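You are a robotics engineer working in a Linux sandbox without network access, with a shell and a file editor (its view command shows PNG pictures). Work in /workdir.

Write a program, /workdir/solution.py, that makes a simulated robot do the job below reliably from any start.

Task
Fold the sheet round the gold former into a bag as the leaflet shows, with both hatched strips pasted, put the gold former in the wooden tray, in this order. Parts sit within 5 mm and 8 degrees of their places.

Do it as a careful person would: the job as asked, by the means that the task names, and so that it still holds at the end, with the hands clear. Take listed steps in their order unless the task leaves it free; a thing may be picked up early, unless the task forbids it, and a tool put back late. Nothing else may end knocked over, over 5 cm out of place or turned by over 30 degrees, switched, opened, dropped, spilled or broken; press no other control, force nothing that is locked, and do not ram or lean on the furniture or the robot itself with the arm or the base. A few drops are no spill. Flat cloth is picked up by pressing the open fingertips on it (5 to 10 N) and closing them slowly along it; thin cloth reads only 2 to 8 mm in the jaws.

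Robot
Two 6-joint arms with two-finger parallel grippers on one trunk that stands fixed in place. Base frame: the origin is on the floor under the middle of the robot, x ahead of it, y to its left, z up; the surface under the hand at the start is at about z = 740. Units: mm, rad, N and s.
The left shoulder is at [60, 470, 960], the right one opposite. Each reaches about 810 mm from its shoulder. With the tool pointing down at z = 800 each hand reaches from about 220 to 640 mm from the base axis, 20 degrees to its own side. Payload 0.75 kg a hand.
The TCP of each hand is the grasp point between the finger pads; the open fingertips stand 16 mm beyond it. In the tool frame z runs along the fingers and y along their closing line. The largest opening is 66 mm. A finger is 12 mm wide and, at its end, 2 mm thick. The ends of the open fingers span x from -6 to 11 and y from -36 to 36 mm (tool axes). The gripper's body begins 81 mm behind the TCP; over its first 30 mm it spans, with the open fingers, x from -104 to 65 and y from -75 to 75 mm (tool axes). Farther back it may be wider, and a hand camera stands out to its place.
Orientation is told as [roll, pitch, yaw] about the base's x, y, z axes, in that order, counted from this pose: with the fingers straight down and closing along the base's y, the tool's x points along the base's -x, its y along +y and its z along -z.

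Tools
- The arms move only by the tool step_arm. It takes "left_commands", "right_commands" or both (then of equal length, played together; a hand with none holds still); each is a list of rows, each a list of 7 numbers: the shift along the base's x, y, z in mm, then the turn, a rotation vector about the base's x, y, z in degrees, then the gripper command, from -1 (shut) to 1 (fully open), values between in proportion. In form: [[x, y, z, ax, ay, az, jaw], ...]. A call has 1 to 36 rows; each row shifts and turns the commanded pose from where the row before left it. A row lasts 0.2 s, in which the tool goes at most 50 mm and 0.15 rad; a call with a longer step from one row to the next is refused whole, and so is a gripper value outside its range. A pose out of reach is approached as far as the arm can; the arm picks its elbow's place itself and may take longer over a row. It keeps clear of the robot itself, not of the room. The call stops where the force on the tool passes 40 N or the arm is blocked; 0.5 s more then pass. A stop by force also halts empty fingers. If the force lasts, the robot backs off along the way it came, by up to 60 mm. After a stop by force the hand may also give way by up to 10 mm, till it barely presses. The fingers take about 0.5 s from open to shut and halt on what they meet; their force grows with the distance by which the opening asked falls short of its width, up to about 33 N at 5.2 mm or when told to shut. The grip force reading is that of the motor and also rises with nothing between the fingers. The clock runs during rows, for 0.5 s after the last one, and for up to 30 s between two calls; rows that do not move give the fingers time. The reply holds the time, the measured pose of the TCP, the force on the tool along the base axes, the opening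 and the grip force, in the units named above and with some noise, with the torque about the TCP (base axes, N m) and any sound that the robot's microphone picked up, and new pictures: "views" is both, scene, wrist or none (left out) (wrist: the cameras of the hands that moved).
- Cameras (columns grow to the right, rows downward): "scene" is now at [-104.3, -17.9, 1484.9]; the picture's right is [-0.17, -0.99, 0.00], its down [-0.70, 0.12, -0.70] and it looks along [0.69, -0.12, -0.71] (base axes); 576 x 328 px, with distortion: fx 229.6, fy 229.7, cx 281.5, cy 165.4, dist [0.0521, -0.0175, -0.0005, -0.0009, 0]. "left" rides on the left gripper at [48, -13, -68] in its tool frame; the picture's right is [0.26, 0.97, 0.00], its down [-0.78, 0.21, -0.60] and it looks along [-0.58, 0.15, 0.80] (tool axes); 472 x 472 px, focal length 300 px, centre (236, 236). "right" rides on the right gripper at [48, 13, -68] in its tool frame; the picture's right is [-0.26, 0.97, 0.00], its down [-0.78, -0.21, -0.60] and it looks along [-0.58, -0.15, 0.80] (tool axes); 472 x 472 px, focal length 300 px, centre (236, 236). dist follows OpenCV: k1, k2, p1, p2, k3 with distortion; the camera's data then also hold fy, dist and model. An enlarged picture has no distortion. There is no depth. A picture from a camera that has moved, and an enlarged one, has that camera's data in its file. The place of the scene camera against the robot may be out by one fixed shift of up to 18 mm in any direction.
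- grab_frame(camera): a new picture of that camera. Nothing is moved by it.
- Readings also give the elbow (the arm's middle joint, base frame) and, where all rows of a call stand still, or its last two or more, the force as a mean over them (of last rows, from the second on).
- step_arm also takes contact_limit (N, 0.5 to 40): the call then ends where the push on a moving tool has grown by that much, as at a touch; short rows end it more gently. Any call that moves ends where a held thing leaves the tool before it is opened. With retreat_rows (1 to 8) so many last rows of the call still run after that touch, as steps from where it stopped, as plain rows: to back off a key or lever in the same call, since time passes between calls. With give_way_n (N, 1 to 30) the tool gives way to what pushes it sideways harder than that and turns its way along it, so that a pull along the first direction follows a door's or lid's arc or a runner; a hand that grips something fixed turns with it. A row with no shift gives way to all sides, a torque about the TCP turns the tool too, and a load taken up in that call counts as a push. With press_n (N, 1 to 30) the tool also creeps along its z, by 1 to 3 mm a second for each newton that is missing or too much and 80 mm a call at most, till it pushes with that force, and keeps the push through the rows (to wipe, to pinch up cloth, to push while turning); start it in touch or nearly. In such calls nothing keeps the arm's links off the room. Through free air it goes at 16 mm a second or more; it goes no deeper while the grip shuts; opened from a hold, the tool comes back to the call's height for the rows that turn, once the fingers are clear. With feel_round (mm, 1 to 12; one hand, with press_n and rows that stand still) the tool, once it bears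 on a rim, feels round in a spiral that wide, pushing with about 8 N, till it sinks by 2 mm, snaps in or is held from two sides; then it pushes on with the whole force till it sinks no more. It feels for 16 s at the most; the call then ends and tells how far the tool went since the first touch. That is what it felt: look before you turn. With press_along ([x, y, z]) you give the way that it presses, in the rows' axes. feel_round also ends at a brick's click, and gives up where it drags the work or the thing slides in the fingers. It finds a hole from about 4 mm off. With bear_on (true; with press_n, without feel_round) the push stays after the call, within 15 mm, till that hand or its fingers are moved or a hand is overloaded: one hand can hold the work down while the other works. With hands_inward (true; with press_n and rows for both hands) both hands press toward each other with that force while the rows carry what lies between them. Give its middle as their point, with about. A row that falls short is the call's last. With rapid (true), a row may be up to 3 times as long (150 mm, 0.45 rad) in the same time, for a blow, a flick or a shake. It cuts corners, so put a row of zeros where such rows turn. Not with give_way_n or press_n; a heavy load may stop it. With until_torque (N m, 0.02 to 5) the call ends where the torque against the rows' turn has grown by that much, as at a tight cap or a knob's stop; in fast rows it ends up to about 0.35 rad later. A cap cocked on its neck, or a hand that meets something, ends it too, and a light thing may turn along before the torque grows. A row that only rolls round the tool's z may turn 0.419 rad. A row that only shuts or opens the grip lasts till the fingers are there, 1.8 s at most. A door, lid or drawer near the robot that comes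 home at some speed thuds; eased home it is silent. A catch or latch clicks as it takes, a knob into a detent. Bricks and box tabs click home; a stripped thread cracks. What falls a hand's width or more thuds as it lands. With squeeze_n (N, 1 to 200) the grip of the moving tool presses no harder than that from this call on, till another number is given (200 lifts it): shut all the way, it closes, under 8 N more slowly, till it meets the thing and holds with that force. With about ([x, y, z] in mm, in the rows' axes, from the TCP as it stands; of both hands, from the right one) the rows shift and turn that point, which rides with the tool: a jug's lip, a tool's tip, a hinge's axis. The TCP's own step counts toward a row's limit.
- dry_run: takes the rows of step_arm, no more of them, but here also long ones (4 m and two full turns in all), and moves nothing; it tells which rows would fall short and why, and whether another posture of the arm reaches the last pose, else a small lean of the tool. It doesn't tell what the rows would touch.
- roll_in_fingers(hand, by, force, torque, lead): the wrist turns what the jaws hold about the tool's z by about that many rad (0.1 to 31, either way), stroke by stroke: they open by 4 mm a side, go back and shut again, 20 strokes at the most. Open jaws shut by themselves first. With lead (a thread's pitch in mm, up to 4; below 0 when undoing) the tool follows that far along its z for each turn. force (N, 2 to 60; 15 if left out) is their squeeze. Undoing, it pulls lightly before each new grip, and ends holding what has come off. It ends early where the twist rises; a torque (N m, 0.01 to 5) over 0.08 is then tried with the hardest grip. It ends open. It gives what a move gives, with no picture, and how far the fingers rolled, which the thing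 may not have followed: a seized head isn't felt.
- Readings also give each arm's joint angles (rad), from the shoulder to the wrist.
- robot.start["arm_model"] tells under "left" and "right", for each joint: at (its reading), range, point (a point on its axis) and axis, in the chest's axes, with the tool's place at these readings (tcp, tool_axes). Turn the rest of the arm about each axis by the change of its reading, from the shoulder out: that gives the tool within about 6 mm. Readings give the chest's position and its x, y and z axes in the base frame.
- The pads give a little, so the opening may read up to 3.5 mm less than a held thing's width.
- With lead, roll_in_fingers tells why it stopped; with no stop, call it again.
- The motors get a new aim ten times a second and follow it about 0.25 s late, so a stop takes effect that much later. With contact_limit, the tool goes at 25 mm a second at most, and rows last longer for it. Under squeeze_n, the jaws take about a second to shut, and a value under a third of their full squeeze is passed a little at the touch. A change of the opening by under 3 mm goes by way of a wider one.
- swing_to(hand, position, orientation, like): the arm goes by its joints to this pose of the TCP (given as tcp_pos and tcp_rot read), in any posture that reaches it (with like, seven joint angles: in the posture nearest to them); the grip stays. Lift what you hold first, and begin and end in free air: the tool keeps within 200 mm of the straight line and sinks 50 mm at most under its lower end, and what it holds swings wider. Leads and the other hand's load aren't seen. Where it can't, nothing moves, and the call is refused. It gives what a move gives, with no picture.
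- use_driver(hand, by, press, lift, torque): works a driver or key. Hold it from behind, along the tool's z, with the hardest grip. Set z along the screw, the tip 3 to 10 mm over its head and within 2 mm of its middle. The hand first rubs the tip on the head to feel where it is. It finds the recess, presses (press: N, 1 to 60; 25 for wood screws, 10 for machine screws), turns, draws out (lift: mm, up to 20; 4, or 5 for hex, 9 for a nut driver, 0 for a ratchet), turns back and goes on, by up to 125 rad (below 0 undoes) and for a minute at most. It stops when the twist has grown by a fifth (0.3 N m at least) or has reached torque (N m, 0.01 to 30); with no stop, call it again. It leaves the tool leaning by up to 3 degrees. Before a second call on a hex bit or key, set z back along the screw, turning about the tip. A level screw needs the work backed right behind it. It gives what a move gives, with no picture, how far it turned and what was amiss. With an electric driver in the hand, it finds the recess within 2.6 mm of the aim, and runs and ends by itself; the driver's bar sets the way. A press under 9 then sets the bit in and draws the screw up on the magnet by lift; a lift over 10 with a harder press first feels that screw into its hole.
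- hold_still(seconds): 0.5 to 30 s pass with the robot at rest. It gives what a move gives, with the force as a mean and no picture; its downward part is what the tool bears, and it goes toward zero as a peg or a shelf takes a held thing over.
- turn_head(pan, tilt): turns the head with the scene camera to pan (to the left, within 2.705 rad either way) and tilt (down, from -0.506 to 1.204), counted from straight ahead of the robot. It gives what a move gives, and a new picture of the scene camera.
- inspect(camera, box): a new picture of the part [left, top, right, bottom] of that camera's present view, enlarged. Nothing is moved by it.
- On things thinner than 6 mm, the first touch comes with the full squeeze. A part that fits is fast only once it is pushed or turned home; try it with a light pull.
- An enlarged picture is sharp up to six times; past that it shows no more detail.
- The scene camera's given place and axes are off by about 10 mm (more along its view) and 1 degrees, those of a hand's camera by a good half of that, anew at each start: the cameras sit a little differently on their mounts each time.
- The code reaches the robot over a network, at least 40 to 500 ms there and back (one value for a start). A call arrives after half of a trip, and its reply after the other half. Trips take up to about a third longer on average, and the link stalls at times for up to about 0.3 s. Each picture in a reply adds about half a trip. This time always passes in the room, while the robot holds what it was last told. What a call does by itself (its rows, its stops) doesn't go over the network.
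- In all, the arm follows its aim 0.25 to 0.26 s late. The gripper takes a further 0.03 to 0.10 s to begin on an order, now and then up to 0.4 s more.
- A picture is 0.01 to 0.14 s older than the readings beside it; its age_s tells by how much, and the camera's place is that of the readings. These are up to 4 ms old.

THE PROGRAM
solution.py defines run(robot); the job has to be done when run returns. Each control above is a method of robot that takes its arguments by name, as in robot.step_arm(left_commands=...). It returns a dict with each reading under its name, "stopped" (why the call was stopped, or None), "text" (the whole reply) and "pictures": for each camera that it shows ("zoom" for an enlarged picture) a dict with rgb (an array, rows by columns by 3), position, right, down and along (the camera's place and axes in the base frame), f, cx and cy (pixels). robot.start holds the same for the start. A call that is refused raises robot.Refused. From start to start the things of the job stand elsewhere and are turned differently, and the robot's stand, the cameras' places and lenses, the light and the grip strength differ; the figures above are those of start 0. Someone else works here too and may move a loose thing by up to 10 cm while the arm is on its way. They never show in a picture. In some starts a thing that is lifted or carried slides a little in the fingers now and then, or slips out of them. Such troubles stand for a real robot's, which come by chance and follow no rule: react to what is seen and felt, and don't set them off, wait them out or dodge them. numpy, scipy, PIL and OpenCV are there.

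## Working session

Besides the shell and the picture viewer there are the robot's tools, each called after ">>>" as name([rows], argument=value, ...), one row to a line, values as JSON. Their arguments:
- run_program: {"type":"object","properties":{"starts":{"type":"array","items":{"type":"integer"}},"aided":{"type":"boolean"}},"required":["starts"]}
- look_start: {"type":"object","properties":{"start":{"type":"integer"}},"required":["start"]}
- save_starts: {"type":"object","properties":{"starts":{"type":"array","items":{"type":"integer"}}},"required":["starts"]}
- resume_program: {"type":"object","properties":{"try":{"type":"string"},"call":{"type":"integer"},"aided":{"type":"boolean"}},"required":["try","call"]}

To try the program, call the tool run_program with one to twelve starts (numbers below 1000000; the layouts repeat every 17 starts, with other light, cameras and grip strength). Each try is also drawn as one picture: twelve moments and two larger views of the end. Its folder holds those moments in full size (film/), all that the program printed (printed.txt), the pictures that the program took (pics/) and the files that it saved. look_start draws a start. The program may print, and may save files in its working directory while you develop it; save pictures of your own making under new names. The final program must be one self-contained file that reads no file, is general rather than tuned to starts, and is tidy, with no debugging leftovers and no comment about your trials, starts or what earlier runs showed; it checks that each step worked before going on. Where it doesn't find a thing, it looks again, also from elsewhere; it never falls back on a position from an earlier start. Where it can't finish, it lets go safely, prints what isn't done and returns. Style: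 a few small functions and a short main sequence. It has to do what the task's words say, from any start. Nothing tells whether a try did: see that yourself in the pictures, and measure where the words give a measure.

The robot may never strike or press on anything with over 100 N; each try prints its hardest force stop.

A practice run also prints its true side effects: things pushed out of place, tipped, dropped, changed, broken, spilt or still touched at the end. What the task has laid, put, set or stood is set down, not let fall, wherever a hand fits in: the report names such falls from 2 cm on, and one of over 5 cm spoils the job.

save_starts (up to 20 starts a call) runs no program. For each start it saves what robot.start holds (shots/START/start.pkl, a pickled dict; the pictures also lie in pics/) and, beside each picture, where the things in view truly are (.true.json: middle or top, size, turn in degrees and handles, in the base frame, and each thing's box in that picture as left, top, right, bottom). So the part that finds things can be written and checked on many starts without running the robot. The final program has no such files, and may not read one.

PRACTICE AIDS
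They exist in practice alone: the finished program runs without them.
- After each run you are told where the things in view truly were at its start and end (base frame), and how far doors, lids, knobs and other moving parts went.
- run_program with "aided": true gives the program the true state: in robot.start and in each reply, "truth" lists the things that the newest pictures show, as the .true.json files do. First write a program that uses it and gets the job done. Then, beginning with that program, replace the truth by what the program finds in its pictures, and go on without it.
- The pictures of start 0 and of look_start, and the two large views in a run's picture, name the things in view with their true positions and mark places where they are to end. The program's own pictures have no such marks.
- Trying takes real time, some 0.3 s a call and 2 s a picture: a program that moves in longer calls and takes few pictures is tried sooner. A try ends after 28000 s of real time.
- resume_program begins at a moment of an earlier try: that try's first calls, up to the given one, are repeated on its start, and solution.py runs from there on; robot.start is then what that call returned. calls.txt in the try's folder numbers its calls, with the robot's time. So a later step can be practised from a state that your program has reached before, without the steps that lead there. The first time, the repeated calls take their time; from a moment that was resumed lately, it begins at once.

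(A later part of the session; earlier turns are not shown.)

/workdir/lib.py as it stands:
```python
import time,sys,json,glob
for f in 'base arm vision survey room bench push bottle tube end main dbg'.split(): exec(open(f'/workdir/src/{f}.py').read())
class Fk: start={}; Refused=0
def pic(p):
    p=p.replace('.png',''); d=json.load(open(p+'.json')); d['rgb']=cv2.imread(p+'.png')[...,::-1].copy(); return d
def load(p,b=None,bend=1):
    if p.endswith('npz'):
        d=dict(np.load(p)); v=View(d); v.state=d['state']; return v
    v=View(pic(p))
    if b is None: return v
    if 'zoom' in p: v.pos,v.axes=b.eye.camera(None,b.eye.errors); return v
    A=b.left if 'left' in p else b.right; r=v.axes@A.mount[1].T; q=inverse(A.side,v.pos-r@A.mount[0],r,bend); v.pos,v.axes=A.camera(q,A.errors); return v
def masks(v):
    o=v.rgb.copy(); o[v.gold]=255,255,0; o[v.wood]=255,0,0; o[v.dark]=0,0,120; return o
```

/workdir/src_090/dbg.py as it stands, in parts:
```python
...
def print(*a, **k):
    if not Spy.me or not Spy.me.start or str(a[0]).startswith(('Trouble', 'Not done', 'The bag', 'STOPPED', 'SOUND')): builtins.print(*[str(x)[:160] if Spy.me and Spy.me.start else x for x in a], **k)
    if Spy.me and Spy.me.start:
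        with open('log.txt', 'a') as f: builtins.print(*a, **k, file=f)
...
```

>>> run_program(starts=[227,228,229,230,231,232])

```text
start 227: the program ran to its end; ended at 945 s after 423 calls; force stops 0; side effects: none; picture: runs/090_start227/film.png
truly, at the start (base frame, mm): white scored sheet middle [387.0, 247.0, 740.0], turned -149.0 degrees; gold former middle [405.0, 219.0, 765.0], turned -149.0 degrees; tray top [366.0, -133.0, 745.0], turned -86.0 degrees; paste bottle middle [330.0, 480.0, 821.0], turned -90.0 degrees; white scored sheet left point flap middle [447.0, 394.0, 759.0], turned to -0.0 degrees (shut 90.0, open 0.0); wooden tray middle [366.0, -133.0, 750.0], turned -86.0 degrees; white scored sheet left tuck flap middle [404.0, 365.0, 745.0], turned to -0.0 degrees (shut 90.0, open 0.0); white scored sheet bottom flap middle [335.0, 335.0, 748.0], turned to 19.9 degrees (shut 90.0, open 0.0); white scored sheet left back flap middle [498.0, 312.0, 760.0], turned to 6.4 degrees (shut 90.0, open 0.0); white scored sheet left side flap middle [452.0, 284.0, 745.0], turned to 11.4 degrees (shut 90.0, open 0.0); white scored sheet right tuck flap middle [276.0, 288.0, 746.0], turned to -0.0 degrees (shut 90.0, open 0.0); white scored sheet right point flap middle [229.0, 264.0, 759.0], turned to -0.0 degrees (shut 90.0, open 0.0); white scored sheet right side flap middle [323.0, 208.0, 746.0], turned to 11.4 degrees (shut 90.0, open 0.0); white scored sheet right back flap middle [277.0, 180.0, 760.0], turned to 6.4 degrees (shut 90.0, open 0.0); leaflet middle [651.0, 198.0, 873.0], turned -89.0 degrees; finished printed bag middle [710.0, -130.0, 820.0], turned -98.0 degrees
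truly, at the end (base frame, mm): white scored sheet middle [387.0, 156.0, 740.0], turned -95.0 degrees; gold former middle [420.0, 154.0, 765.0], turned -94.0 degrees; tray top [366.0, -133.0, 745.0], turned -86.0 degrees; paste bottle middle [332.0, 481.0, 821.0], turned -87.0 degrees; white scored sheet left back flap middle [400.0, 283.0, 760.0], turned to 7.4 degrees (shut 90.0, open 0.0); white scored sheet left point flap middle [303.0, 290.0, 760.0], turned to 1.2 degrees (shut 90.0, open 0.0); white scored sheet left side flap middle [395.0, 230.0, 745.0], turned to 11.5 degrees (shut 90.0, open 0.0); white scored sheet left tuck flap middle [302.0, 239.0, 745.0], turned to -0.0 degrees (shut 90.0, open 0.0)
truly, parts that move: white scored sheet left point flap turns from 90 (shut) to 0 (open) degrees: -0 at the start, -0 to 2.6 on the way, 1.2 at the end; white scored sheet left tuck flap turns from 90 (shut) to 0 (open) degrees: -0 at the start, -0 to -0 on the way, -0 at the end; white scored sheet bottom flap turns from 90 (shut) to 0 (open) degrees: 19.9 at the start, 19.8 to 19.9 on the way, 19.8 at the end; white scored sheet left back flap turns from 90 (shut) to 0 (open) degrees: 6.4 at the start, 6.4 to 8.1 on the way, 7.4 at the end; white scored sheet left side flap turns from 90 (shut) to 0 (open) degrees: 11.4 at the start, 10.5 to 11.5 on the way, 11.5 at the end; white scored sheet right tuck flap turns from 90 (shut) to 0 (open) degrees: -0 at the start, -0 to -0 on the way, -0 at the end; white scored sheet right point flap turns from 90 (shut) to 0 (open) degrees: -0 at the start, -0 to -0 on the way, -0 at the end; white scored sheet right side flap turns from 90 (shut) to 0 (open) degrees: 11.4 at the start, 6.5 to 12.2 on the way, 9.9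 at the end
Trouble while pasting the side strip: the side strip takes no paste
Trouble while pasting the side strip: the side strip takes no paste
Trouble while pasting the side strip: the side strip takes no paste
Trouble while pasting the side strip: the side strip takes no paste
Not done: pasting the side strip, raising the sides, closing the back seam, folding tucks and points, pasting and closing the bottom, taking the bag off the former, putting the former in the tray

start 228: the program ran to its end; ended at 771 s after 350 calls; force stops 0; side effects: none; picture: runs/090_start228/film.png
truly, at the start (base frame, mm): white scored sheet middle [419.0, 119.0, 740.0], turned -147.0 degrees; gold former middle [437.0, 91.0, 765.0], turned -147.0 degrees; tray top [532.0, -175.0, 745.0], turned -90.0 degrees; white scored sheet bottom flap middle [364.0, 206.0, 748.0], turned to 19.9 degrees (shut 90.0, open 0.0); white scored sheet left tuck flap middle [432.0, 237.0, 745.0], turned to -0.0 degrees (shut 90.0, open 0.0); white scored sheet right tuck flap middle [306.0, 157.0, 746.0], turned to -0.0 degrees (shut 90.0, open 0.0); white scored sheet left point flap middle [474.0, 268.0, 759.0], turned to -0.0 degrees (shut 90.0, open 0.0); white scored sheet right point flap middle [260.0, 132.0, 759.0], turned to -0.0 degrees (shut 90.0, open 0.0); white scored sheet right back flap middle [310.0, 49.0, 760.0], turned to 6.4 degrees (shut 90.0, open 0.0); white scored sheet left side flap middle [482.0, 158.0, 745.0], turned to 11.4 degrees (shut 90.0, open 0.0); white scored sheet right side flap middle [356.0, 78.0, 746.0], turned to 11.4 degrees (shut 90.0, open 0.0); white scored sheet left back flap middle [527.0, 187.0, 760.0], turned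 to 6.4 degrees (shut 90.0, open 0.0); paste bottle middle [480.0, 430.0, 821.0], turned -90.0 degrees; wooden tray middle [532.0, -175.0, 750.0], turned -90.0 degrees
truly, at the end (base frame, mm): white scored sheet middle [374.0, 240.0, 740.0], turned -168.0 degrees; gold former middle [538.0, -177.0, 769.0], turned 90.0 degrees; paste bottle middle [480.0, 430.0, 821.0], turned -88.0 degrees; white scored sheet left point flap middle [378.0, 322.0, 774.0], turned to 90.0 degrees (shut 90.0, open 0.0); white scored sheet right point flap middle [336.0, 313.0, 776.0], turned to 90.0 degrees (shut 90.0, open 0.0); white scored sheet left tuck flap middle [393.0, 324.0, 765.0], turned to 89.2 degrees (shut 90.0, open 0.0); white scored sheet bottom flap middle [357.0, 319.0, 763.0], turned to 90.5 degrees (shut 90.0, open 0.0); white scored sheet right tuck flap middle [322.0, 309.0, 766.0], turned to 89.2 degrees (shut 90.0, open 0.0); white scored sheet left back flap middle [392.0, 242.0, 790.0], turned to 89.1 degrees (shut 90.0, open 0.0); white scored sheet right back flap middle [355.0, 234.0, 791.0], turned to 90.9 degrees (shut 90.0, open 0.0); white scored sheet right side flap middle [326.0, 228.0, 766.0], turned to 90.0 degrees (shut 90.0, open 0.0)
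truly, parts that move: white scored sheet bottom flap turns from 90 (shut) to 0 (open) degrees: 19.9 at the start, 16.5 to 90.5 on the way, 90.5 at the end; white scored sheet left tuck flap turns from 90 (shut) to 0 (open) degrees: -0 at the start, -0 to 89.8 on the way, 89.2 at the end; white scored sheet right tuck flap turns from 90 (shut) to 0 (open) degrees: -0 at the start, -0 to 89.8 on the way, 89.2 at the end; white scored sheet left point flap turns from 90 (shut) to 0 (open) degrees: -0 at the start, -0 to 90.5 on the way, 90 at the end; white scored sheet right point flap turns from 90 (shut) to 0 (open) degrees: -0 at the start, -0 to 90.6 on the way, 90 at the end; white scored sheet right back flap turns from 90 (shut) to 0 (open) degrees: 6.4 at the start, 5.4 to 90.9 on the way, 90.9 at the end; white scored sheet left side flap turns from 90 (shut) to 0 (open) degrees: 11.4 at the start, 11.4 to 91.7 on the way, 91.6 at the end; white scored sheet right side flap turns from 90 (shut) to 0 (open) degrees: 11.4 at the start, 10.6 to 90.1 on the way, 90 at the end
The bag is folded and pasted, and the former lies in the tray.

start 229: the program ran to its end; ended at 694 s after 363 calls; force stops 0; side effects: none; picture: runs/090_start229/film.png
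truly, at the start (base frame, mm): white scored sheet middle [408.0, 120.0, 740.0], turned 107.0 degrees; gold former middle [376.0, 110.0, 765.0], turned 107.0 degrees; tray top [405.0, -125.0, 745.0], turned -86.0 degrees; paste bottle middle [380.0, 430.0, 821.0], turned -90.0 degrees; white scored sheet right back flap middle [369.0, 243.0, 760.0], turned to 6.4 degrees (shut 90.0, open 0.0); white scored sheet right point flap middle [462.0, 270.0, 759.0], turned to -0.0 degrees (shut 90.0, open 0.0); white scored sheet right side flap middle [384.0, 191.0, 746.0], turned to 11.4 degrees (shut 90.0, open 0.0); white scored sheet right tuck flap middle [474.0, 219.0, 746.0], turned to -0.0 degrees (shut 90.0, open 0.0); white scored sheet bottom flap middle [506.0, 150.0, 748.0], turned to 19.9 degrees (shut 90.0, open 0.0); white scored sheet left side flap middle [429.0, 48.0, 745.0], turned to 11.4 degrees (shut 90.0, open 0.0); wooden tray middle [405.0, -125.0, 750.0], turned -86.0 degrees; white scored sheet left back flap middle [446.0, -3.0, 760.0], turned to 6.4 degrees (shut 90.0, open 0.0); white scored sheet left tuck flap middle [518.0, 76.0, 745.0], turned to -0.0 degrees (shut 90.0, open 0.0); leaflet middle [687.0, 233.0, 873.0], turned -95.0 degrees; white scored sheet left point flap middle [537.0, 28.0, 759.0], turned to -0.0 degrees (shut 90.0, open 0.0)
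truly, at the end (base frame, mm): white scored sheet middle [405.0, 152.0, 740.0], turned 82.0 degrees; gold former middle [372.0, 157.0, 765.0], turned 82.0 degrees; tray top [405.0, -125.0, 745.0], turned -86.0 degrees; paste bottle middle [380.0, 432.0, 821.0], turned -89.0 degrees; white scored sheet right back flap middle [421.0, 281.0, 758.0], turned to 4.8 degrees (shut 90.0, open 0.0); white scored sheet right point flap middle [517.0, 266.0, 757.0], turned to -0.0 degrees (shut 90.0, open 0.0); white scored sheet right side flap middle [413.0, 227.0, 745.0], turned to 10.6 degrees (shut 90.0, open 0.0); white scored sheet right tuck flap middle [506.0, 214.0, 745.0], turned to -0.0 degrees (shut 90.0, open 0.0)
truly, parts that move: white scored sheet right back flap turns from 90 (shut) to 0 (open) degrees: 6.4 at the start, 4.8 to 6.4 on the way, 4.8 at the end; white scored sheet right point flap turns from 90 (shut) to 0 (open) degrees: -0 at the start, -0 to -0 on the way, -0 at the end; white scored sheet right side flap turns from 90 (shut) to 0 (open) degrees: 11.4 at the start, 7.7 to 12.1 on the way, 10.6 at the end; white scored sheet right tuck flap turns from 90 (shut) to 0 (open) degrees: -0 at the start, -0 to -0 on the way, -0 at the end; white scored sheet bottom flap turns from 90 (shut) to 0 (open) degrees: 19.9 at the start, 19.9 to 19.9 on the way, 19.9 at the end; white scored sheet left side flap turns from 90 (shut) to 0 (open) degrees: 11.4 at the start, 11.4 to 12.1 on the way, 12.1 at the end; white scored sheet left back flap turns from 90 (shut) to 0 (open) degrees: 6.4 at the start, 6.4 to 6.4 on the way, 6.4 at the end; white scored sheet left tuck flap turns from 90 (shut) to 0 (open) degrees: -0 at the start, -0 to -0 on the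 way, -0 at the end
Trouble while pasting the side strip: the side strip takes no paste
Trouble while pasting the side strip: the side strip takes no paste
Trouble while pasting the side strip: the side strip takes no paste
Trouble while pasting the side strip: the side strip takes no paste
Not done: pasting the side strip, raising the sides, closing the back seam, folding tucks and points, pasting and closing the bottom, taking the bag off the former, putting the former in the tray

start 230: the program ran to its end; ended at 297 s after 75 calls; force stops 0; side effects: none; picture: runs/090_start230/film.png
truly, at the start (base frame, mm): white scored sheet middle [359.0, 3.0, 740.0], turned 106.0 degrees; gold former middle [327.0, -6.0, 765.0], turned 106.0 degrees; tray top [470.0, -242.0, 745.0], turned -96.0 degrees; white scored sheet right back flap middle [323.0, 127.0, 760.0], turned to 6.4 degrees (shut 90.0, open 0.0); white scored sheet right side flap middle [337.0, 75.0, 746.0], turned to 11.4 degrees (shut 90.0, open 0.0); white scored sheet right point flap middle [417.0, 152.0, 759.0], turned to -0.0 degrees (shut 90.0, open 0.0); white scored sheet right tuck flap middle [427.0, 100.0, 746.0], turned to -0.0 degrees (shut 90.0, open 0.0); white scored sheet bottom flap middle [458.0, 31.0, 748.0], turned to 19.9 degrees (shut 90.0, open 0.0); white scored sheet left side flap middle [378.0, -69.0, 745.0], turned to 11.4 degrees (shut 90.0, open 0.0); white scored sheet left tuck flap middle [468.0, -44.0, 745.0], turned to -0.0 degrees (shut 90.0, open 0.0); white scored sheet left back flap middle [392.0, -120.0, 760.0], turned to 6.4 degrees (shut 90.0, open 0.0); paste bottle middle [380.0, 330.0, 821.0], turned -90.0 degrees; white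 scored sheet left point flap middle [485.0, -93.0, 759.0], turned to -0.0 degrees (shut 90.0, open 0.0); wooden tray middle [470.0, -242.0, 750.0], turned -96.0 degrees; leaflet middle [648.0, 83.0, 873.0], turned -95.0 degrees; finished printed bag middle [730.0, -430.0, 820.0], turned -107.0 degrees
truly, at the end (base frame, mm): white scored sheet middle [359.0, 3.0, 740.0], turned 106.0 degrees; gold former middle [327.0, -6.0, 765.0], turned 106.0 degrees; tray top [470.0, -242.0, 745.0], turned -96.0 degrees; paste bottle middle [380.0, 330.0, 821.0], turned -90.0 degrees; wooden tray middle [470.0, -242.0, 750.0], turned -96.0 degrees; finished printed bag middle [730.0, -430.0, 820.0], turned -107.0 degrees
truly, parts that move: white scored sheet right back flap turns from 90 (shut) to 0 (open) degrees: 6.4 at the start, 6.4 to 6.4 on the way, 6.4 at the end; white scored sheet right side flap turns from 90 (shut) to 0 (open) degrees: 11.4 at the start, 11.4 to 11.4 on the way, 11.4 at the end; white scored sheet right point flap turns from 90 (shut) to 0 (open) degrees: -0 at the start, -0 to -0 on the way, -0 at the end; white scored sheet right tuck flap turns from 90 (shut) to 0 (open) degrees: -0 at the start, -0 to -0 on the way, -0 at the end; white scored sheet bottom flap turns from 90 (shut) to 0 (open) degrees: 19.9 at the start, 19.9 to 19.9 on the way, 19.9 at the end; white scored sheet left side flap turns from 90 (shut) to 0 (open) degrees: 11.4 at the start, 11.4 to 11.4 on the way, 11.4 at the end; white scored sheet left tuck flap turns from 90 (shut) to 0 (open) degrees: -0 at the start, -0 to -0 on the way, -0 at the end; white scored sheet left back flap turns from 90 (shut) to 0 (open) degrees: 6.4 at the start, 6.4 to 6.4 on the way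, 6.4 at the end
Trouble while gauging arms and cameras: the left camera does not make out the sheet
Trouble while gauging arms and cameras: the left camera does not make out the sheet
Trouble while gauging arms and cameras: the left camera does not make out the sheet
Trouble while gauging arms and cameras: the left camera does not make out the sheet
Not done: gauging arms and cameras, pasting the side strip, raising the sides, closing the back seam, folding tucks and points, pasting and closing the bottom, taking the bag off the former, putting the former in the tray

start 231: the program ran to its end; ended at 788 s after 362 calls; force stops 0; side effects: none; picture: runs/090_start231/film.png
truly, at the start (base frame, mm): white scored sheet middle [481.0, 98.0, 740.0], turned 125.0 degrees; gold former middle [453.0, 79.0, 765.0], turned 125.0 degrees; tray top [450.0, -181.0, 745.0], turned -87.0 degrees; white scored sheet right back flap middle [405.0, 203.0, 760.0], turned to 6.4 degrees (shut 90.0, open 0.0); paste bottle middle [480.0, 380.0, 821.0], turned -90.0 degrees; white scored sheet right side flap middle [436.0, 159.0, 746.0], turned to 11.4 degrees (shut 90.0, open 0.0); white scored sheet right point flap middle [485.0, 257.0, 759.0], turned to -0.0 degrees (shut 90.0, open 0.0); white scored sheet right tuck flap middle [512.0, 213.0, 746.0], turned to -0.0 degrees (shut 90.0, open 0.0); wooden tray middle [450.0, -181.0, 750.0], turned -87.0 degrees; white scored sheet bottom flap middle [564.0, 157.0, 748.0], turned to 19.9 degrees (shut 90.0, open 0.0); white scored sheet left side flap middle [523.0, 36.0, 745.0], turned to 11.4 degrees (shut 90.0, open 0.0); white scored sheet left tuck flap middle [599.0, 91.0, 745.0], turned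 to -0.0 degrees (shut 90.0, open 0.0); white scored sheet left back flap middle [554.0, -7.0, 760.0], turned to 6.4 degrees (shut 90.0, open 0.0); white scored sheet left point flap middle [632.0, 51.0, 759.0], turned to -0.0 degrees (shut 90.0, open 0.0)
truly, at the end (base frame, mm): white scored sheet middle [385.0, 230.0, 740.0], turned 175.0 degrees; gold former middle [461.0, -179.0, 769.0], turned 93.0 degrees; tray top [453.0, -179.0, 745.0], turned -87.0 degrees; paste bottle middle [479.0, 379.0, 821.0], turned -89.0 degrees; white scored sheet right point flap middle [371.0, 311.0, 776.0], turned to 90.0 degrees (shut 90.0, open 0.0); white scored sheet left point flap middle [413.0, 307.0, 774.0], turned to 90.0 degrees (shut 90.0, open 0.0); white scored sheet right tuck flap middle [356.0, 312.0, 766.0], turned to 89.2 degrees (shut 90.0, open 0.0); white scored sheet bottom flap middle [393.0, 311.0, 763.0], turned to 90.5 degrees (shut 90.0, open 0.0); white scored sheet left tuck flap middle [428.0, 305.0, 765.0], turned to 89.2 degrees (shut 90.0, open 0.0); white scored sheet right back flap middle [366.0, 231.0, 791.0], turned to 90.6 degrees (shut 90.0, open 0.0); white scored sheet left back flap middle [403.0, 227.0, 790.0], turned to 89.4 degrees (shut 90.0, open 0.0); white scored sheet right side flap middle [335.0, 233.0, 766.0], turned to 90.2 degrees (shut 90.0, open 0.0); white scored sheet left side flap middle [434.0, 224.0, 766.0], turned to 91.4 degrees (shut 90.0, open 0.0)
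truly, parts that move: white scored sheet right back flap turns from 90 (shut) to 0 (open) degrees: 6.4 at the start, 6 to 90.9 on the way, 90.6 at the end; white scored sheet right side flap turns from 90 (shut) to 0 (open) degrees: 11.4 at the start, 10.5 to 90.2 on the way, 90.2 at the end; white scored sheet right point flap turns from 90 (shut) to 0 (open) degrees: -0 at the start, -0 to 90.6 on the way, 90 at the end; white scored sheet right tuck flap turns from 90 (shut) to 0 (open) degrees: -0 at the start, -0 to 89.9 on the way, 89.2 at the end; white scored sheet bottom flap turns from 90 (shut) to 0 (open) degrees: 19.9 at the start, 16.5 to 90.5 on the way, 90.5 at the end; white scored sheet left side flap turns from 90 (shut) to 0 (open) degrees: 11.4 at the start, 11.4 to 91.7 on the way, 91.4 at the end; white scored sheet left tuck flap turns from 90 (shut) to 0 (open) degrees: -0 at the start, -0 to 89.8 on the way, 89.2 at the end; white scored sheet left back flap turns from 90 (shut) to 0 (open) degrees: 6.4 at the start, 6.4 to 89.4 on the way, 89.4 at the end
The bag is folded and pasted, and the former lies in the tray.

start 232: the program ran to its end; ended at 820 s after 342 calls; force stops 0; side effects: none; picture: runs/090_start232/film.png
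truly, at the start (base frame, mm): white scored sheet middle [330.0, 203.0, 740.0], turned -97.0 degrees; gold former middle [364.0, 199.0, 765.0], turned -97.0 degrees; tray top [395.0, -82.0, 745.0], turned -72.0 degrees; white scored sheet right back flap middle [315.0, 75.0, 760.0], turned to 6.4 degrees (shut 90.0, open 0.0); white scored sheet right point flap middle [219.0, 89.0, 759.0], turned to -0.0 degrees (shut 90.0, open 0.0); paste bottle middle [380.0, 430.0, 821.0], turned -90.0 degrees; white scored sheet right side flap middle [322.0, 128.0, 746.0], turned to 11.4 degrees (shut 90.0, open 0.0); wooden tray middle [395.0, -82.0, 750.0], turned -72.0 degrees; white scored sheet right tuck flap middle [229.0, 140.0, 746.0], turned to -0.0 degrees (shut 90.0, open 0.0); white scored sheet left back flap middle [347.0, 330.0, 760.0], turned to 6.4 degrees (shut 90.0, open 0.0); white scored sheet bottom flap middle [229.0, 216.0, 748.0], turned to 19.9 degrees (shut 90.0, open 0.0); white scored sheet left side flap middle [341.0, 277.0, 745.0], turned to 11.4 degrees (shut 90.0, open 0.0); white scored sheet left point flap middle [251.0, 340.0, 759.0], turned to -0.0 degrees (shut 90.0, open 0.0); white scored sheet left tuck flap middle [248.0, 289.0, 745.0], turned to -0.0 degrees (shut 90.0, open 0.0)
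truly, at the end (base frame, mm): white scored sheet middle [295.0, 323.0, 740.0], turned -174.0 degrees; gold former middle [400.0, -83.0, 769.0], turned 108.0 degrees; paste bottle middle [382.0, 430.0, 821.0], turned -89.0 degrees; white scored sheet left point flap middle [307.0, 405.0, 774.0], turned to 89.5 degrees (shut 90.0, open 0.0); white scored sheet left tuck flap middle [322.0, 405.0, 765.0], turned to 89.0 degrees (shut 90.0, open 0.0); white scored sheet left back flap middle [314.0, 324.0, 790.0], turned to 89.8 degrees (shut 90.0, open 0.0); white scored sheet right point flap middle [265.0, 400.0, 776.0], turned to 89.5 degrees (shut 90.0, open 0.0); white scored sheet bottom flap middle [286.0, 404.0, 763.0], turned to 90.5 degrees (shut 90.0, open 0.0); white scored sheet right back flap middle [276.0, 320.0, 791.0], turned to 90.2 degrees (shut 90.0, open 0.0); white scored sheet right tuck flap middle [250.0, 397.0, 766.0], turned to 89.0 degrees (shut 90.0, open 0.0); white scored sheet right side flap middle [246.0, 316.0, 766.0], turned to 90.7 degrees (shut 90.0, open 0.0)
truly, parts that move: white scored sheet right back flap turns from 90 (shut) to 0 (open) degrees: 6.4 at the start, 5.7 to 90.5 on the way, 90.2 at the end; white scored sheet right point flap turns from 90 (shut) to 0 (open) degrees: -0 at the start, -0 to 90.6 on the way, 89.5 at the end; white scored sheet right side flap turns from 90 (shut) to 0 (open) degrees: 11.4 at the start, 10.4 to 90.7 on the way, 90.7 at the end; white scored sheet right tuck flap turns from 90 (shut) to 0 (open) degrees: -0 at the start, -0 to 89.8 on the way, 89 at the end; white scored sheet left back flap turns from 90 (shut) to 0 (open) degrees: 6.4 at the start, 6.4 to 89.8 on the way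, 89.8 at the end; white scored sheet bottom flap turns from 90 (shut) to 0 (open) degrees: 19.9 at the start, 16.5 to 90.5 on the way, 90.5 at the end; white scored sheet left side flap turns from 90 (shut) to 0 (open) degrees: 11.4 at the start, 11.4 to 91.4 on the way, 91 at the end; white scored sheet left point flap turns from 90 (shut) to 0 (open) degrees: -0 at the start, -0 to 90.6 on the way, 89.5 at the end
The bag is folded and pasted, and the former lies in the tray.
```

```bash
cd /workdir; for s in 227 229; do ls runs/090_start$s/pics | grep zoom.png | head -40 | tr '\n' ' ' | sed 's/_zoom.png//g'; echo; done; ls runs/090_start230/pics | grep png | head -30 | tr '\n' ' '; python - <<'E'
from lib import *
for s in (227,229):
    for p in sorted(glob.glob(f'runs/090_start{s}/pics/*_zoom.json'))[:40]: print(p[-13:-10],json.load(open(p))['f'],end=' | ')
    print()
E
```

```text
004 005 006 007 008 009 030 031 032 046 049 050 051 052 053 054 057 063 064 066 068 075 076 077 079 086 087 088 089 090 102 115 118 130 134 145 184 185 186 187 
004 005 006 007 008 009 037 038 039 052 056 057 058 059 060 061 064 070 071 072 074 081 082 083 084 085 096 108 111 124 127 140 163 164 165 166 167 168 169 170 
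000_left.png 000_right.png 000_scene.png 003_scene.png 004_zoom.png 005_zoom.png 006_zoom.png 007_zoom.png 008_zoom.png 009_zoom.png 010_left.png 012_left.png 013_left.png 015_left.png 017_left.png 019_left.png 021_left.png 023_left.png 024_left.png 030_zoom.png 031_zoom.png 032_zoom.png 034_zoom.png 035_zoom.png 036_zoom.png 037_left.png 039_left.png 040_left.png 042_left.png 044_left.png 004 387.4 | 005 1246.2 | 006 387.4 | 007 851.0 | 008 387.4 | 009 904.8 | 030 917.4 | 031 742.8 | 032 916.4 | 046 917.4 | 049 733.9 | 050 1246.2 | 051 699.2 | 052 851.0 | 053 742.8 | 054 916.4 | 057 917.4 | 063 883.4 | 064 766.6 | 066 941.5 | 068 929.3 | 075 883.4 | 076 741.5 | 077 904.8 | 079 901.4 | 086 883.4 | 087 733.9 | 088 893.5 | 089 741.5 | 090 1246.2 | 102 893.5 | 115 1223.1 | 118 893.5 | 130 1223.1 | 134 893.5 | 145 1223.1 | 184 741.5 | 185 1246.2 | 186 706.7 | 187 851.0 | 
004 385.4 | 005 1231.7 | 006 385.4 | 007 869.0 | 008 385.4 | 009 903.8 | 037 940.4 | 038 745.0 | 039 914.7 | 052 940.4 | 056 769.7 | 057 1231.7 | 058 715.0 | 059 880.0 | 060 745.0 | 061 914.7 | 064 940.4 | 070 903.8 | 071 753.0 | 072 915.7 | 074 940.4 | 081 903.8 | 082 753.0 | 083 914.6 | 084 769.7 | 085 1231.7 | 096 940.4 | 108 1229.8 | 111 940.4 | 124 1229.8 | 127 940.4 | 140 1229.8 | 163 769.7 | 164 1231.7 | 165 722.4 | 166 880.0 | 167 753.0 | 168 914.6 | 169 769.7 | 170 1231.7 | 
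```

```bash
cd /workdir && python mont.py m.png 3 0.8 runs/090_start227/pics/{115,130,145}_zoom.png runs/090_start229/pics/{108,124,140}_zoom.png; python mont.py m2.png 5 0.55 runs/090_start230/pics/{010,012,013,015,017,019,021,023,024}_left.png runs/090_start230/pics/009_zoom.png; sed -n '/def add/,$p' src/survey.py
```

```text
    def add(self, carrier, q, fit):
        """Takes in a fit of the work, or of the fingers, that had only the camera free."""
        doubt = np.linalg.inv(fit.information[-6:, -6:] + 1e-6 * np.eye(6)) + np.diag(self.NOISE ** 2)
        weight = np.linalg.cholesky(np.linalg.inv(doubt)).T
        used = np.r_[self.parts[carrier], np.arange(-3, 0) + len(self.x)]
        state = fit.state if fit.model is WORK else None
        self.sightings.append((used, partial(self.miss, carrier, q, state, *fit.camera(), fit.pivot, weight)))
        self.solve()

    @staticmethod
    def miss(carrier, q, state, pos, axes, pivot, weight, x):
        p, r = carrier.camera(q, x[:-3])
        if state is not None:
            turn = rz(state[YAW] - x[-1])
            p, r = turn @ (p - [x[-3], x[-2], 0]) + [state[X], state[Y], 0], turn @ r
        turn = axes @ r.T
        return weight @ np.r_[rotvec(turn), pos + turn @ (pivot - p) - pivot]

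    def solve(self):
        for _ in range(2):
            matrix, pull = np.eye(len(self.x)), (self.prior - self.x) / self.spread
            for used, miss in self.sightings:
                m = miss(self.x[used])
                slope = np.array([miss(self.x[used] + s) - m for s in np.diag(1e-3 * self.spread[used])]) * 1e3
                trust = 1 / (1 + m @ m / 20)
                matrix[np.ix_(used, used)] += trust * slope @ slope.T
                pull[used] -= trust * slope @ m
            self.x += np.linalg.solve(matrix, pull) * self.spread
        for carrier, used in self.parts.items():
            carrier.errors = self.x[used]


def sight_work(view, state, turn, shift, pivot=None):
    """Fits the camera to the work at a known state, from a rough start if need be."""
    fits = [Fit(view, WORK, state, 0, turn, shift, pivot).refine((16, 8), (COLOUR,)).refine((8, 5, 3))]
    for reaches in ((12, 6), (40, 20, 10)):
        if fits[-1].share < 0.8:
            fit = Fit(view, WORK, state, 0, turn, shift, pivot).centre_on(view.gold, [WORK.corners(state)[:8]], 80)
            fits.append(fit.refine(reaches, (COLOUR,)).refine((12, 6, 4, 3)))
    return max(fits, key=lambda f: f.share)


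def sight_fingers(arm, pictures):
    """Fits the hand camera to the open fingers, which stay sharp in the mean of several pictures."""
    view = View(dict(pictures[0], rgb=np.mean([p['rgb'] for p in pictures], 0).astype(np.uint8)))
    view.pos, view.axes = arm.camera(None, arm.errors)
    view.tint, view.dark = -0.7 * np.exp(view.light), np.zeros_like(view.dark)
    fits = [Fit(view, FINGERS, np.zeros(3), 0, 0.004, 6, np.zeros(3)).refine(reaches)
            for reaches in ((45, 20, 10, 5), (16, 8, 5))]
    return max(fits, key=lambda f: f.count)
```

View /workdir/m.png

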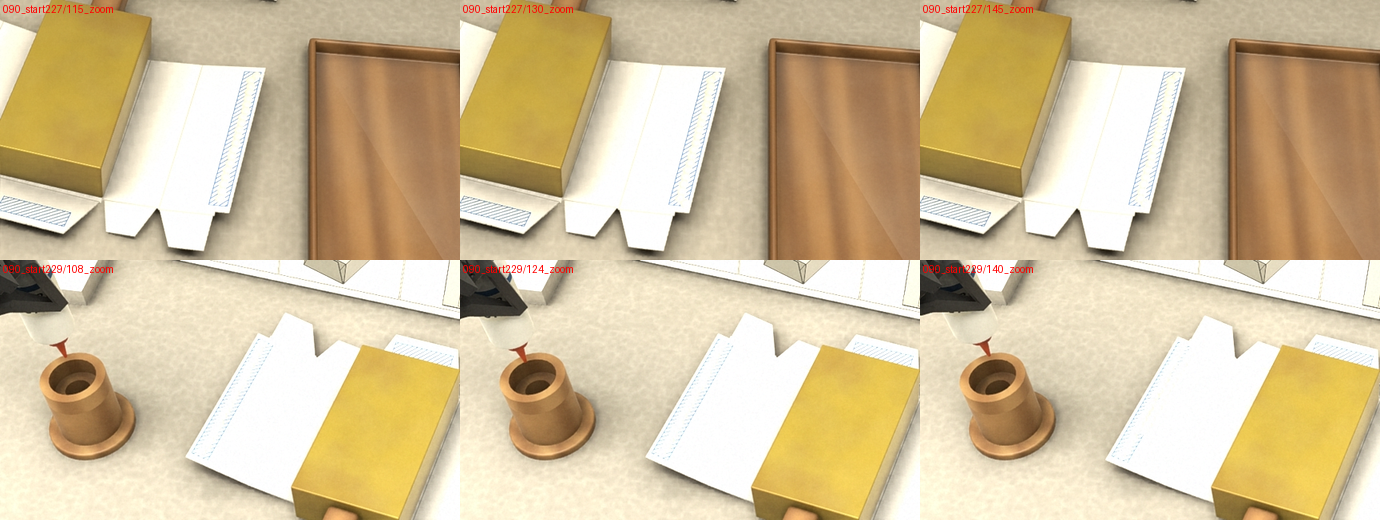

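View /workdir/m2.png

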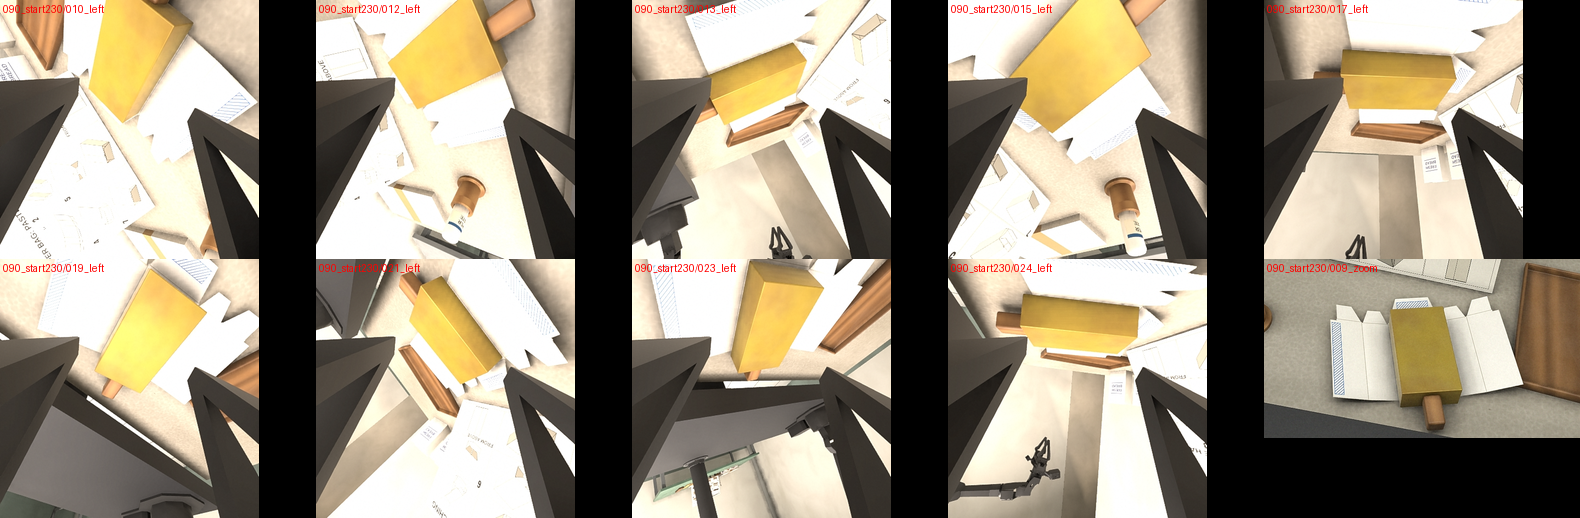

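>>> save_starts(starts=[1000,1001,1002,1003,1004,1005,1006,1007,1008,1009,1010,1011,1012,1013,1014,1015,1016,1017,1018,1019])

```text
shots/1000: start.pkl, pics/000_scene.true.json, pics/000_right.true.json, pics/000_left.true.json
shots/1001: start.pkl, pics/000_scene.true.json, pics/000_right.true.json, pics/000_left.true.json
shots/1002: start.pkl, pics/000_scene.true.json, pics/000_right.true.json, pics/000_left.true.json
shots/1003: start.pkl, pics/000_scene.true.json, pics/000_right.true.json, pics/000_left.true.json
shots/1004: start.pkl, pics/000_scene.true.json, pics/000_right.true.json, pics/000_left.true.json
shots/1005: start.pkl, pics/000_scene.true.json, pics/000_right.true.json, pics/000_left.true.json
shots/1006: start.pkl, pics/000_scene.true.json, pics/000_right.true.json, pics/000_left.true.json
shots/1007: start.pkl, pics/000_scene.true.json, pics/000_right.true.json, pics/000_left.true.json
shots/1008: start.pkl, pics/000_scene.true.json, pics/000_right.true.json, pics/000_left.true.json
shots/1009: start.pkl, pics/000_scene.true.json, pics/000_right.true.json, pics/000_left.true.json
shots/1010: start.pkl, pics/000_scene.true.json, pics/000_right.true.json, pics/000_left.true.json
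shots/1011: start.pkl, pics/000_scene.true.json, pics/000_right.true.json, pics/000_left.true.json
shots/1012: start.pkl, pics/000_scene.true.json, pics/000_right.true.json, pics/000_left.true.json
shots/1013: start.pkl, pics/000_scene.true.json, pics/000_right.true.json, pics/000_left.true.json
shots/1014: start.pkl, pics/000_scene.true.json, pics/000_right.true.json, pics/000_left.true.json
shots/1015: start.pkl, pics/000_scene.true.json, pics/000_right.true.json, pics/000_left.true.json
shots/1016: start.pkl, pics/000_scene.true.json, pics/000_right.true.json, pics/000_left.true.json
shots/1017: start.pkl, pics/000_scene.true.json, pics/000_right.true.json, pics/000_left.true.json
shots/1018: start.pkl, pics/000_scene.true.json, pics/000_right.true.json, pics/000_left.true.json
shots/1019: start.pkl, pics/000_scene.true.json, pics/000_right.true.json, pics/000_left.true.json
```

```bash
cd /workdir; ls shots/1000 shots/1000/pics
```

```text
shots/1000:
pics
start.pkl

shots/1000/pics:
000_left.json
000_left.png
000_left.true.json
000_right.json
000_right.png
000_right.true.json
000_scene.json
000_scene.png
000_scene.true.json
```

```bash
cd /workdir && cat > expo.py <<'E'
import glob,json,re,cv2,numpy as np,sys
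D={}
for p in glob.glob('shots/*/pics')+glob.glob('runs/*/pics'):
    s=int(re.findall(r'(\d+)/pics',p)[0])
    if s not in D and len(glob.glob(p+'/000_*.png'))==3: D[s]=p
rows={}
for s,p in sorted(D.items()):
    r=[]
    for c in ('scene','left','right'):
        d=json.load(open(f'{p}/000_{c}.json')); im=cv2.imread(f'{p}/000_{c}.png')[...,::-1].astype(float)
        P=np.array([[x,y,740] for x in range(270,560,6) for y in range(-300,520,6)])-d['position']
        q=P@np.array([d['right'],d['down'],d['along']]).T; q=q[q[:,2]>30]; px=(q[:,:2]/q[:,2:]*d['f']+[d['cx'],d['cy']]).astype(int)
        px=px[(px>=0).all(1)&(px<im.shape[1::-1]).all(1)]; v=cv2.GaussianBlur(im,(0,0),1)[px[:,1],px[:,0]]
        v=v[(v.max(1)>.4*np.percentile(v.max(1),90))&(np.ptp(v,axis=1)<.35*v.max(1))]; v=v[np.argsort(v.sum(1))]; t=v[int(.1*len(v)):int(.4*len(v))].mean(0); w=v[int(.9*len(v)):].mean(0)
        g=im[...,1]; hp=g-cv2.GaussianBlur(g,(0,0),1); gr=np.hypot(*np.gradient(cv2.GaussianBlur(g,(0,0),2)))
        r.append([t[1],w[1],100*t[0]/t[1],100*t[2]/t[1],10*np.median(np.abs(hp[(g>60)&(g<240)])),100*np.hypot(*np.gradient(g))[gr>np.percentile(gr,99)].mean()/gr[gr>np.percentile(gr,99)].mean()])
    rows[s]=r
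S=np.array(list(rows)); A=np.array(list(rows.values())); print(len(S))
for c,cn in enumerate(('scene','left','right')):
    for k,n in enumerate(('table','paper','r/g','b/g','noise','sharp')):
        o=np.argsort(A[:,c,k]); f=lambda o:' '.join(f'{S[i]}:{A[i,c,k]:.0f}' for i in o)
        if n!='paper': print(cn,n,f(o[:4]),f'| med {np.median(A[:,c,k]):.0f} |',f(o[-(8 if n=="table" else 4):]))
E
python expo.py
```

```text
86
scene table 28:114 1002:122 0:125 14:128 | med 156 | 21:189 214:191 223:193 2:194 106:194 1003:201 10:206 229:217
scene r/g 1015:98 1011:100 0:101 18:101 | med 107 | 214:113 1007:114 1019:117 111:120
scene b/g 217:82 111:82 1003:82 215:82 | med 88 | 224:96 0:96 228:96 222:98
scene noise 109:5 12:5 33:5 215:5 | med 9 | 21:16 225:16 24:16 231:16
scene sharp 10:186 2:187 228:190 1007:194 | med 220 | 226:249 1010:249 1002:252 1:253
left table 4:116 1002:116 215:117 1004:118 | med 152 | 10:184 228:185 2:186 1017:193 8:201 16:202 1013:214 230:236
left r/g 28:78 20:94 222:98 1018:98 | med 106 | 11:113 214:114 1007:115 22:117
left b/g 1003:83 7:83 11:83 24:83 | med 88 | 23:98 0:98 222:100 28:104
left noise 208:6 4:6 226:6 212:6 | med 10 | 25:16 1008:16 16:17 216:18
left sharp 1014:163 211:165 209:165 11:167 | med 196 | 8:251 16:259 1004:264 224:264
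right table 230:102 213:107 5:108 9:110 | med 143 | 1017:179 207:186 27:187 1003:187 216:191 227:195 214:196 223:208
right r/g 0:98 1018:98 218:99 32:101 | med 108 | 113:114 222:115 1011:115 28:117
right b/g 1003:80 113:82 2:82 25:82 | med 87 | 12:95 1018:96 23:96 0:99
right noise 26:5 1009:6 1002:6 113:6 | med 9 | 4:16 1018:17 225:17 32:17
right sharp 29:160 223:167 0:168 206:169 | med 203 | 28:258 24:262 208:267 225:277
```

>>> save_starts(starts=[1020,1021,1022,1023,1024,1025,1026,1027,1028,1029,1030,1031,1032,1033,1034,1035,1036,1037,1038,1039])

```text
shots/1020: start.pkl, pics/000_scene.true.json, pics/000_right.true.json, pics/000_left.true.json
shots/1021: start.pkl, pics/000_scene.true.json, pics/000_right.true.json, pics/000_left.true.json
shots/1022: start.pkl, pics/000_scene.true.json, pics/000_right.true.json, pics/000_left.true.json
shots/1023: start.pkl, pics/000_scene.true.json, pics/000_right.true.json, pics/000_left.true.json
shots/1024: start.pkl, pics/000_scene.true.json, pics/000_right.true.json, pics/000_left.true.json
shots/1025: start.pkl, pics/000_scene.true.json, pics/000_right.true.json, pics/000_left.true.json
shots/1026: start.pkl, pics/000_scene.true.json, pics/000_right.true.json, pics/000_left.true.json
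shots/1027: start.pkl, pics/000_scene.true.json, pics/000_right.true.json, pics/000_left.true.json
shots/1028: start.pkl, pics/000_scene.true.json, pics/000_right.true.json, pics/000_left.true.json
shots/1029: start.pkl, pics/000_scene.true.json, pics/000_right.true.json, pics/000_left.true.json
shots/1030: start.pkl, pics/000_scene.true.json, pics/000_right.true.json, pics/000_left.true.json
shots/1031: start.pkl, pics/000_scene.true.json, pics/000_right.true.json, pics/000_left.true.json
shots/1032: start.pkl, pics/000_scene.true.json, pics/000_right.true.json, pics/000_left.true.json
shots/1033: start.pkl, pics/000_scene.true.json, pics/000_right.true.json, pics/000_left.true.json
shots/1034: start.pkl, pics/000_scene.true.json, pics/000_right.true.json, pics/000_left.true.json
shots/1035: start.pkl, pics/000_scene.true.json, pics/000_right.true.json, pics/000_left.true.json
shots/1036: start.pkl, pics/000_scene.true.json, pics/000_right.true.json, pics/000_left.true.json
shots/1037: start.pkl, pics/000_scene.true.json, pics/000_right.true.json, pics/000_left.true.json
shots/1038: start.pkl, pics/000_scene.true.json, pics/000_right.true.json, pics/000_left.true.json
shots/1039: start.pkl, pics/000_scene.true.json, pics/000_right.true.json, pics/000_left.true.json
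```

>>> save_starts(starts=[1040,1041,1042,1043,1044,1045,1046,1047,1048,1049,1050,1051,1052,1053,1054,1055,1056,1057,1058,1059])

```text
shots/1040: start.pkl, pics/000_scene.true.json, pics/000_right.true.json, pics/000_left.true.json
shots/1041: start.pkl, pics/000_scene.true.json, pics/000_right.true.json, pics/000_left.true.json
shots/1042: start.pkl, pics/000_scene.true.json, pics/000_right.true.json, pics/000_left.true.json
shots/1043: start.pkl, pics/000_scene.true.json, pics/000_right.true.json, pics/000_left.true.json
shots/1044: start.pkl, pics/000_scene.true.json, pics/000_right.true.json, pics/000_left.true.json
shots/1045: start.pkl, pics/000_scene.true.json, pics/000_right.true.json, pics/000_left.true.json
shots/1046: start.pkl, pics/000_scene.true.json, pics/000_right.true.json, pics/000_left.true.json
shots/1047: start.pkl, pics/000_scene.true.json, pics/000_right.true.json, pics/000_left.true.json
shots/1048: start.pkl, pics/000_scene.true.json, pics/000_right.true.json, pics/000_left.true.json
shots/1049: start.pkl, pics/000_scene.true.json, pics/000_right.true.json, pics/000_left.true.json
shots/1050: start.pkl, pics/000_scene.true.json, pics/000_right.true.json, pics/000_left.true.json
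shots/1051: start.pkl, pics/000_scene.true.json, pics/000_right.true.json, pics/000_left.true.json
shots/1052: start.pkl, pics/000_scene.true.json, pics/000_right.true.json, pics/000_left.true.json
shots/1053: start.pkl, pics/000_scene.true.json, pics/000_right.true.json, pics/000_left.true.json
shots/1054: start.pkl, pics/000_scene.true.json, pics/000_right.true.json, pics/000_left.true.json
shots/1055: start.pkl, pics/000_scene.true.json, pics/000_right.true.json, pics/000_left.true.json
shots/1056: start.pkl, pics/000_scene.true.json, pics/000_right.true.json, pics/000_left.true.json
shots/1057: start.pkl, pics/000_scene.true.json, pics/000_right.true.json, pics/000_left.true.json
shots/1058: start.pkl, pics/000_scene.true.json, pics/000_right.true.json, pics/000_left.true.json
shots/1059: start.pkl, pics/000_scene.true.json, pics/000_right.true.json, pics/000_left.true.json
```

>>> save_starts(starts=[1060,1061,1062,1063,1064,1065,1066,1067,1068,1069,1070,1071,1072,1073,1074,1075,1076,1077,1078,1079])

```text
shots/1060: start.pkl, pics/000_scene.true.json, pics/000_right.true.json, pics/000_left.true.json
shots/1061: start.pkl, pics/000_scene.true.json, pics/000_right.true.json, pics/000_left.true.json
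shots/1062: start.pkl, pics/000_scene.true.json, pics/000_right.true.json, pics/000_left.true.json
shots/1063: start.pkl, pics/000_scene.true.json, pics/000_right.true.json, pics/000_left.true.json
shots/1064: start.pkl, pics/000_scene.true.json, pics/000_right.true.json, pics/000_left.true.json
shots/1065: start.pkl, pics/000_scene.true.json, pics/000_right.true.json, pics/000_left.true.json
shots/1066: start.pkl, pics/000_scene.true.json, pics/000_right.true.json, pics/000_left.true.json
shots/1067: start.pkl, pics/000_scene.true.json, pics/000_right.true.json, pics/000_left.true.json
shots/1068: start.pkl, pics/000_scene.true.json, pics/000_right.true.json, pics/000_left.true.json
shots/1069: start.pkl, pics/000_scene.true.json, pics/000_right.true.json, pics/000_left.true.json
shots/1070: start.pkl, pics/000_scene.true.json, pics/000_right.true.json, pics/000_left.true.json
shots/1071: start.pkl, pics/000_scene.true.json, pics/000_right.true.json, pics/000_left.true.json
shots/1072: start.pkl, pics/000_scene.true.json, pics/000_right.true.json, pics/000_left.true.json
shots/1073: start.pkl, pics/000_scene.true.json, pics/000_right.true.json, pics/000_left.true.json
shots/1074: start.pkl, pics/000_scene.true.json, pics/000_right.true.json, pics/000_left.true.json
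shots/1075: start.pkl, pics/000_scene.true.json, pics/000_right.true.json, pics/000_left.true.json
shots/1076: start.pkl, pics/000_scene.true.json, pics/000_right.true.json, pics/000_left.true.json
shots/1077: start.pkl, pics/000_scene.true.json, pics/000_right.true.json, pics/000_left.true.json
shots/1078: start.pkl, pics/000_scene.true.json, pics/000_right.true.json, pics/000_left.true.json
shots/1079: start.pkl, pics/000_scene.true.json, pics/000_right.true.json, pics/000_left.true.json
```

```bash
cd /workdir && python expo.py
```

```text
146
scene table 28:114 1043:117 1021:120 1074:121 | med 157 | 2:194 1068:194 106:194 1003:201 10:206 1045:210 1039:213 229:217
scene r/g 1069:95 1015:98 1034:99 1011:100 | med 107 | 1007:114 1067:116 1019:117 111:120
scene b/g 1038:81 217:82 111:82 1060:82 | med 87 | 0:96 228:96 1069:97 222:98
scene noise 109:5 12:5 33:5 1064:5 | med 8 | 24:16 1041:16 1039:16 231:16
scene sharp 10:186 2:187 1049:188 228:190 | med 219 | 1010:249 1002:252 1:253 1048:255
left table 1031:113 4:116 1002:116 215:117 | med 154 | 2:186 1017:193 1078:194 8:201 16:202 1045:203 1013:214 230:236
left r/g 28:78 20:94 1074:97 222:98 | med 106 | 1007:115 22:117 1026:117 1037:119
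left b/g 1037:81 1026:81 1060:82 1031:82 | med 88 | 23:98 0:98 222:100 28:104
left noise 208:6 4:6 1034:6 1048:6 | med 9 | 16:17 216:18 1044:18 1075:19
left sharp 1039:161 1014:163 1041:163 211:165 | med 197 | 16:259 1051:259 1004:264 224:264
right table 230:102 1046:103 1021:104 213:107 | med 145 | 1003:187 216:191 1048:191 1039:192 227:195 214:196 223:208 1068:228
right r/g 0:98 1018:98 218:99 1069:100 | med 107 | 222:115 1011:115 28:117 1053:119
right b/g 1053:80 1003:80 1029:81 1046:82 | med 87 | 1018:96 1027:96 23:96 0:99
right noise 26:5 1046:5 1009:6 1002:6 | med 9 | 1078:17 1018:17 225:17 32:17
right sharp 29:160 1030:166 1047:166 223:167 | med 203 | 24:262 1078:263 208:267 225:277
```

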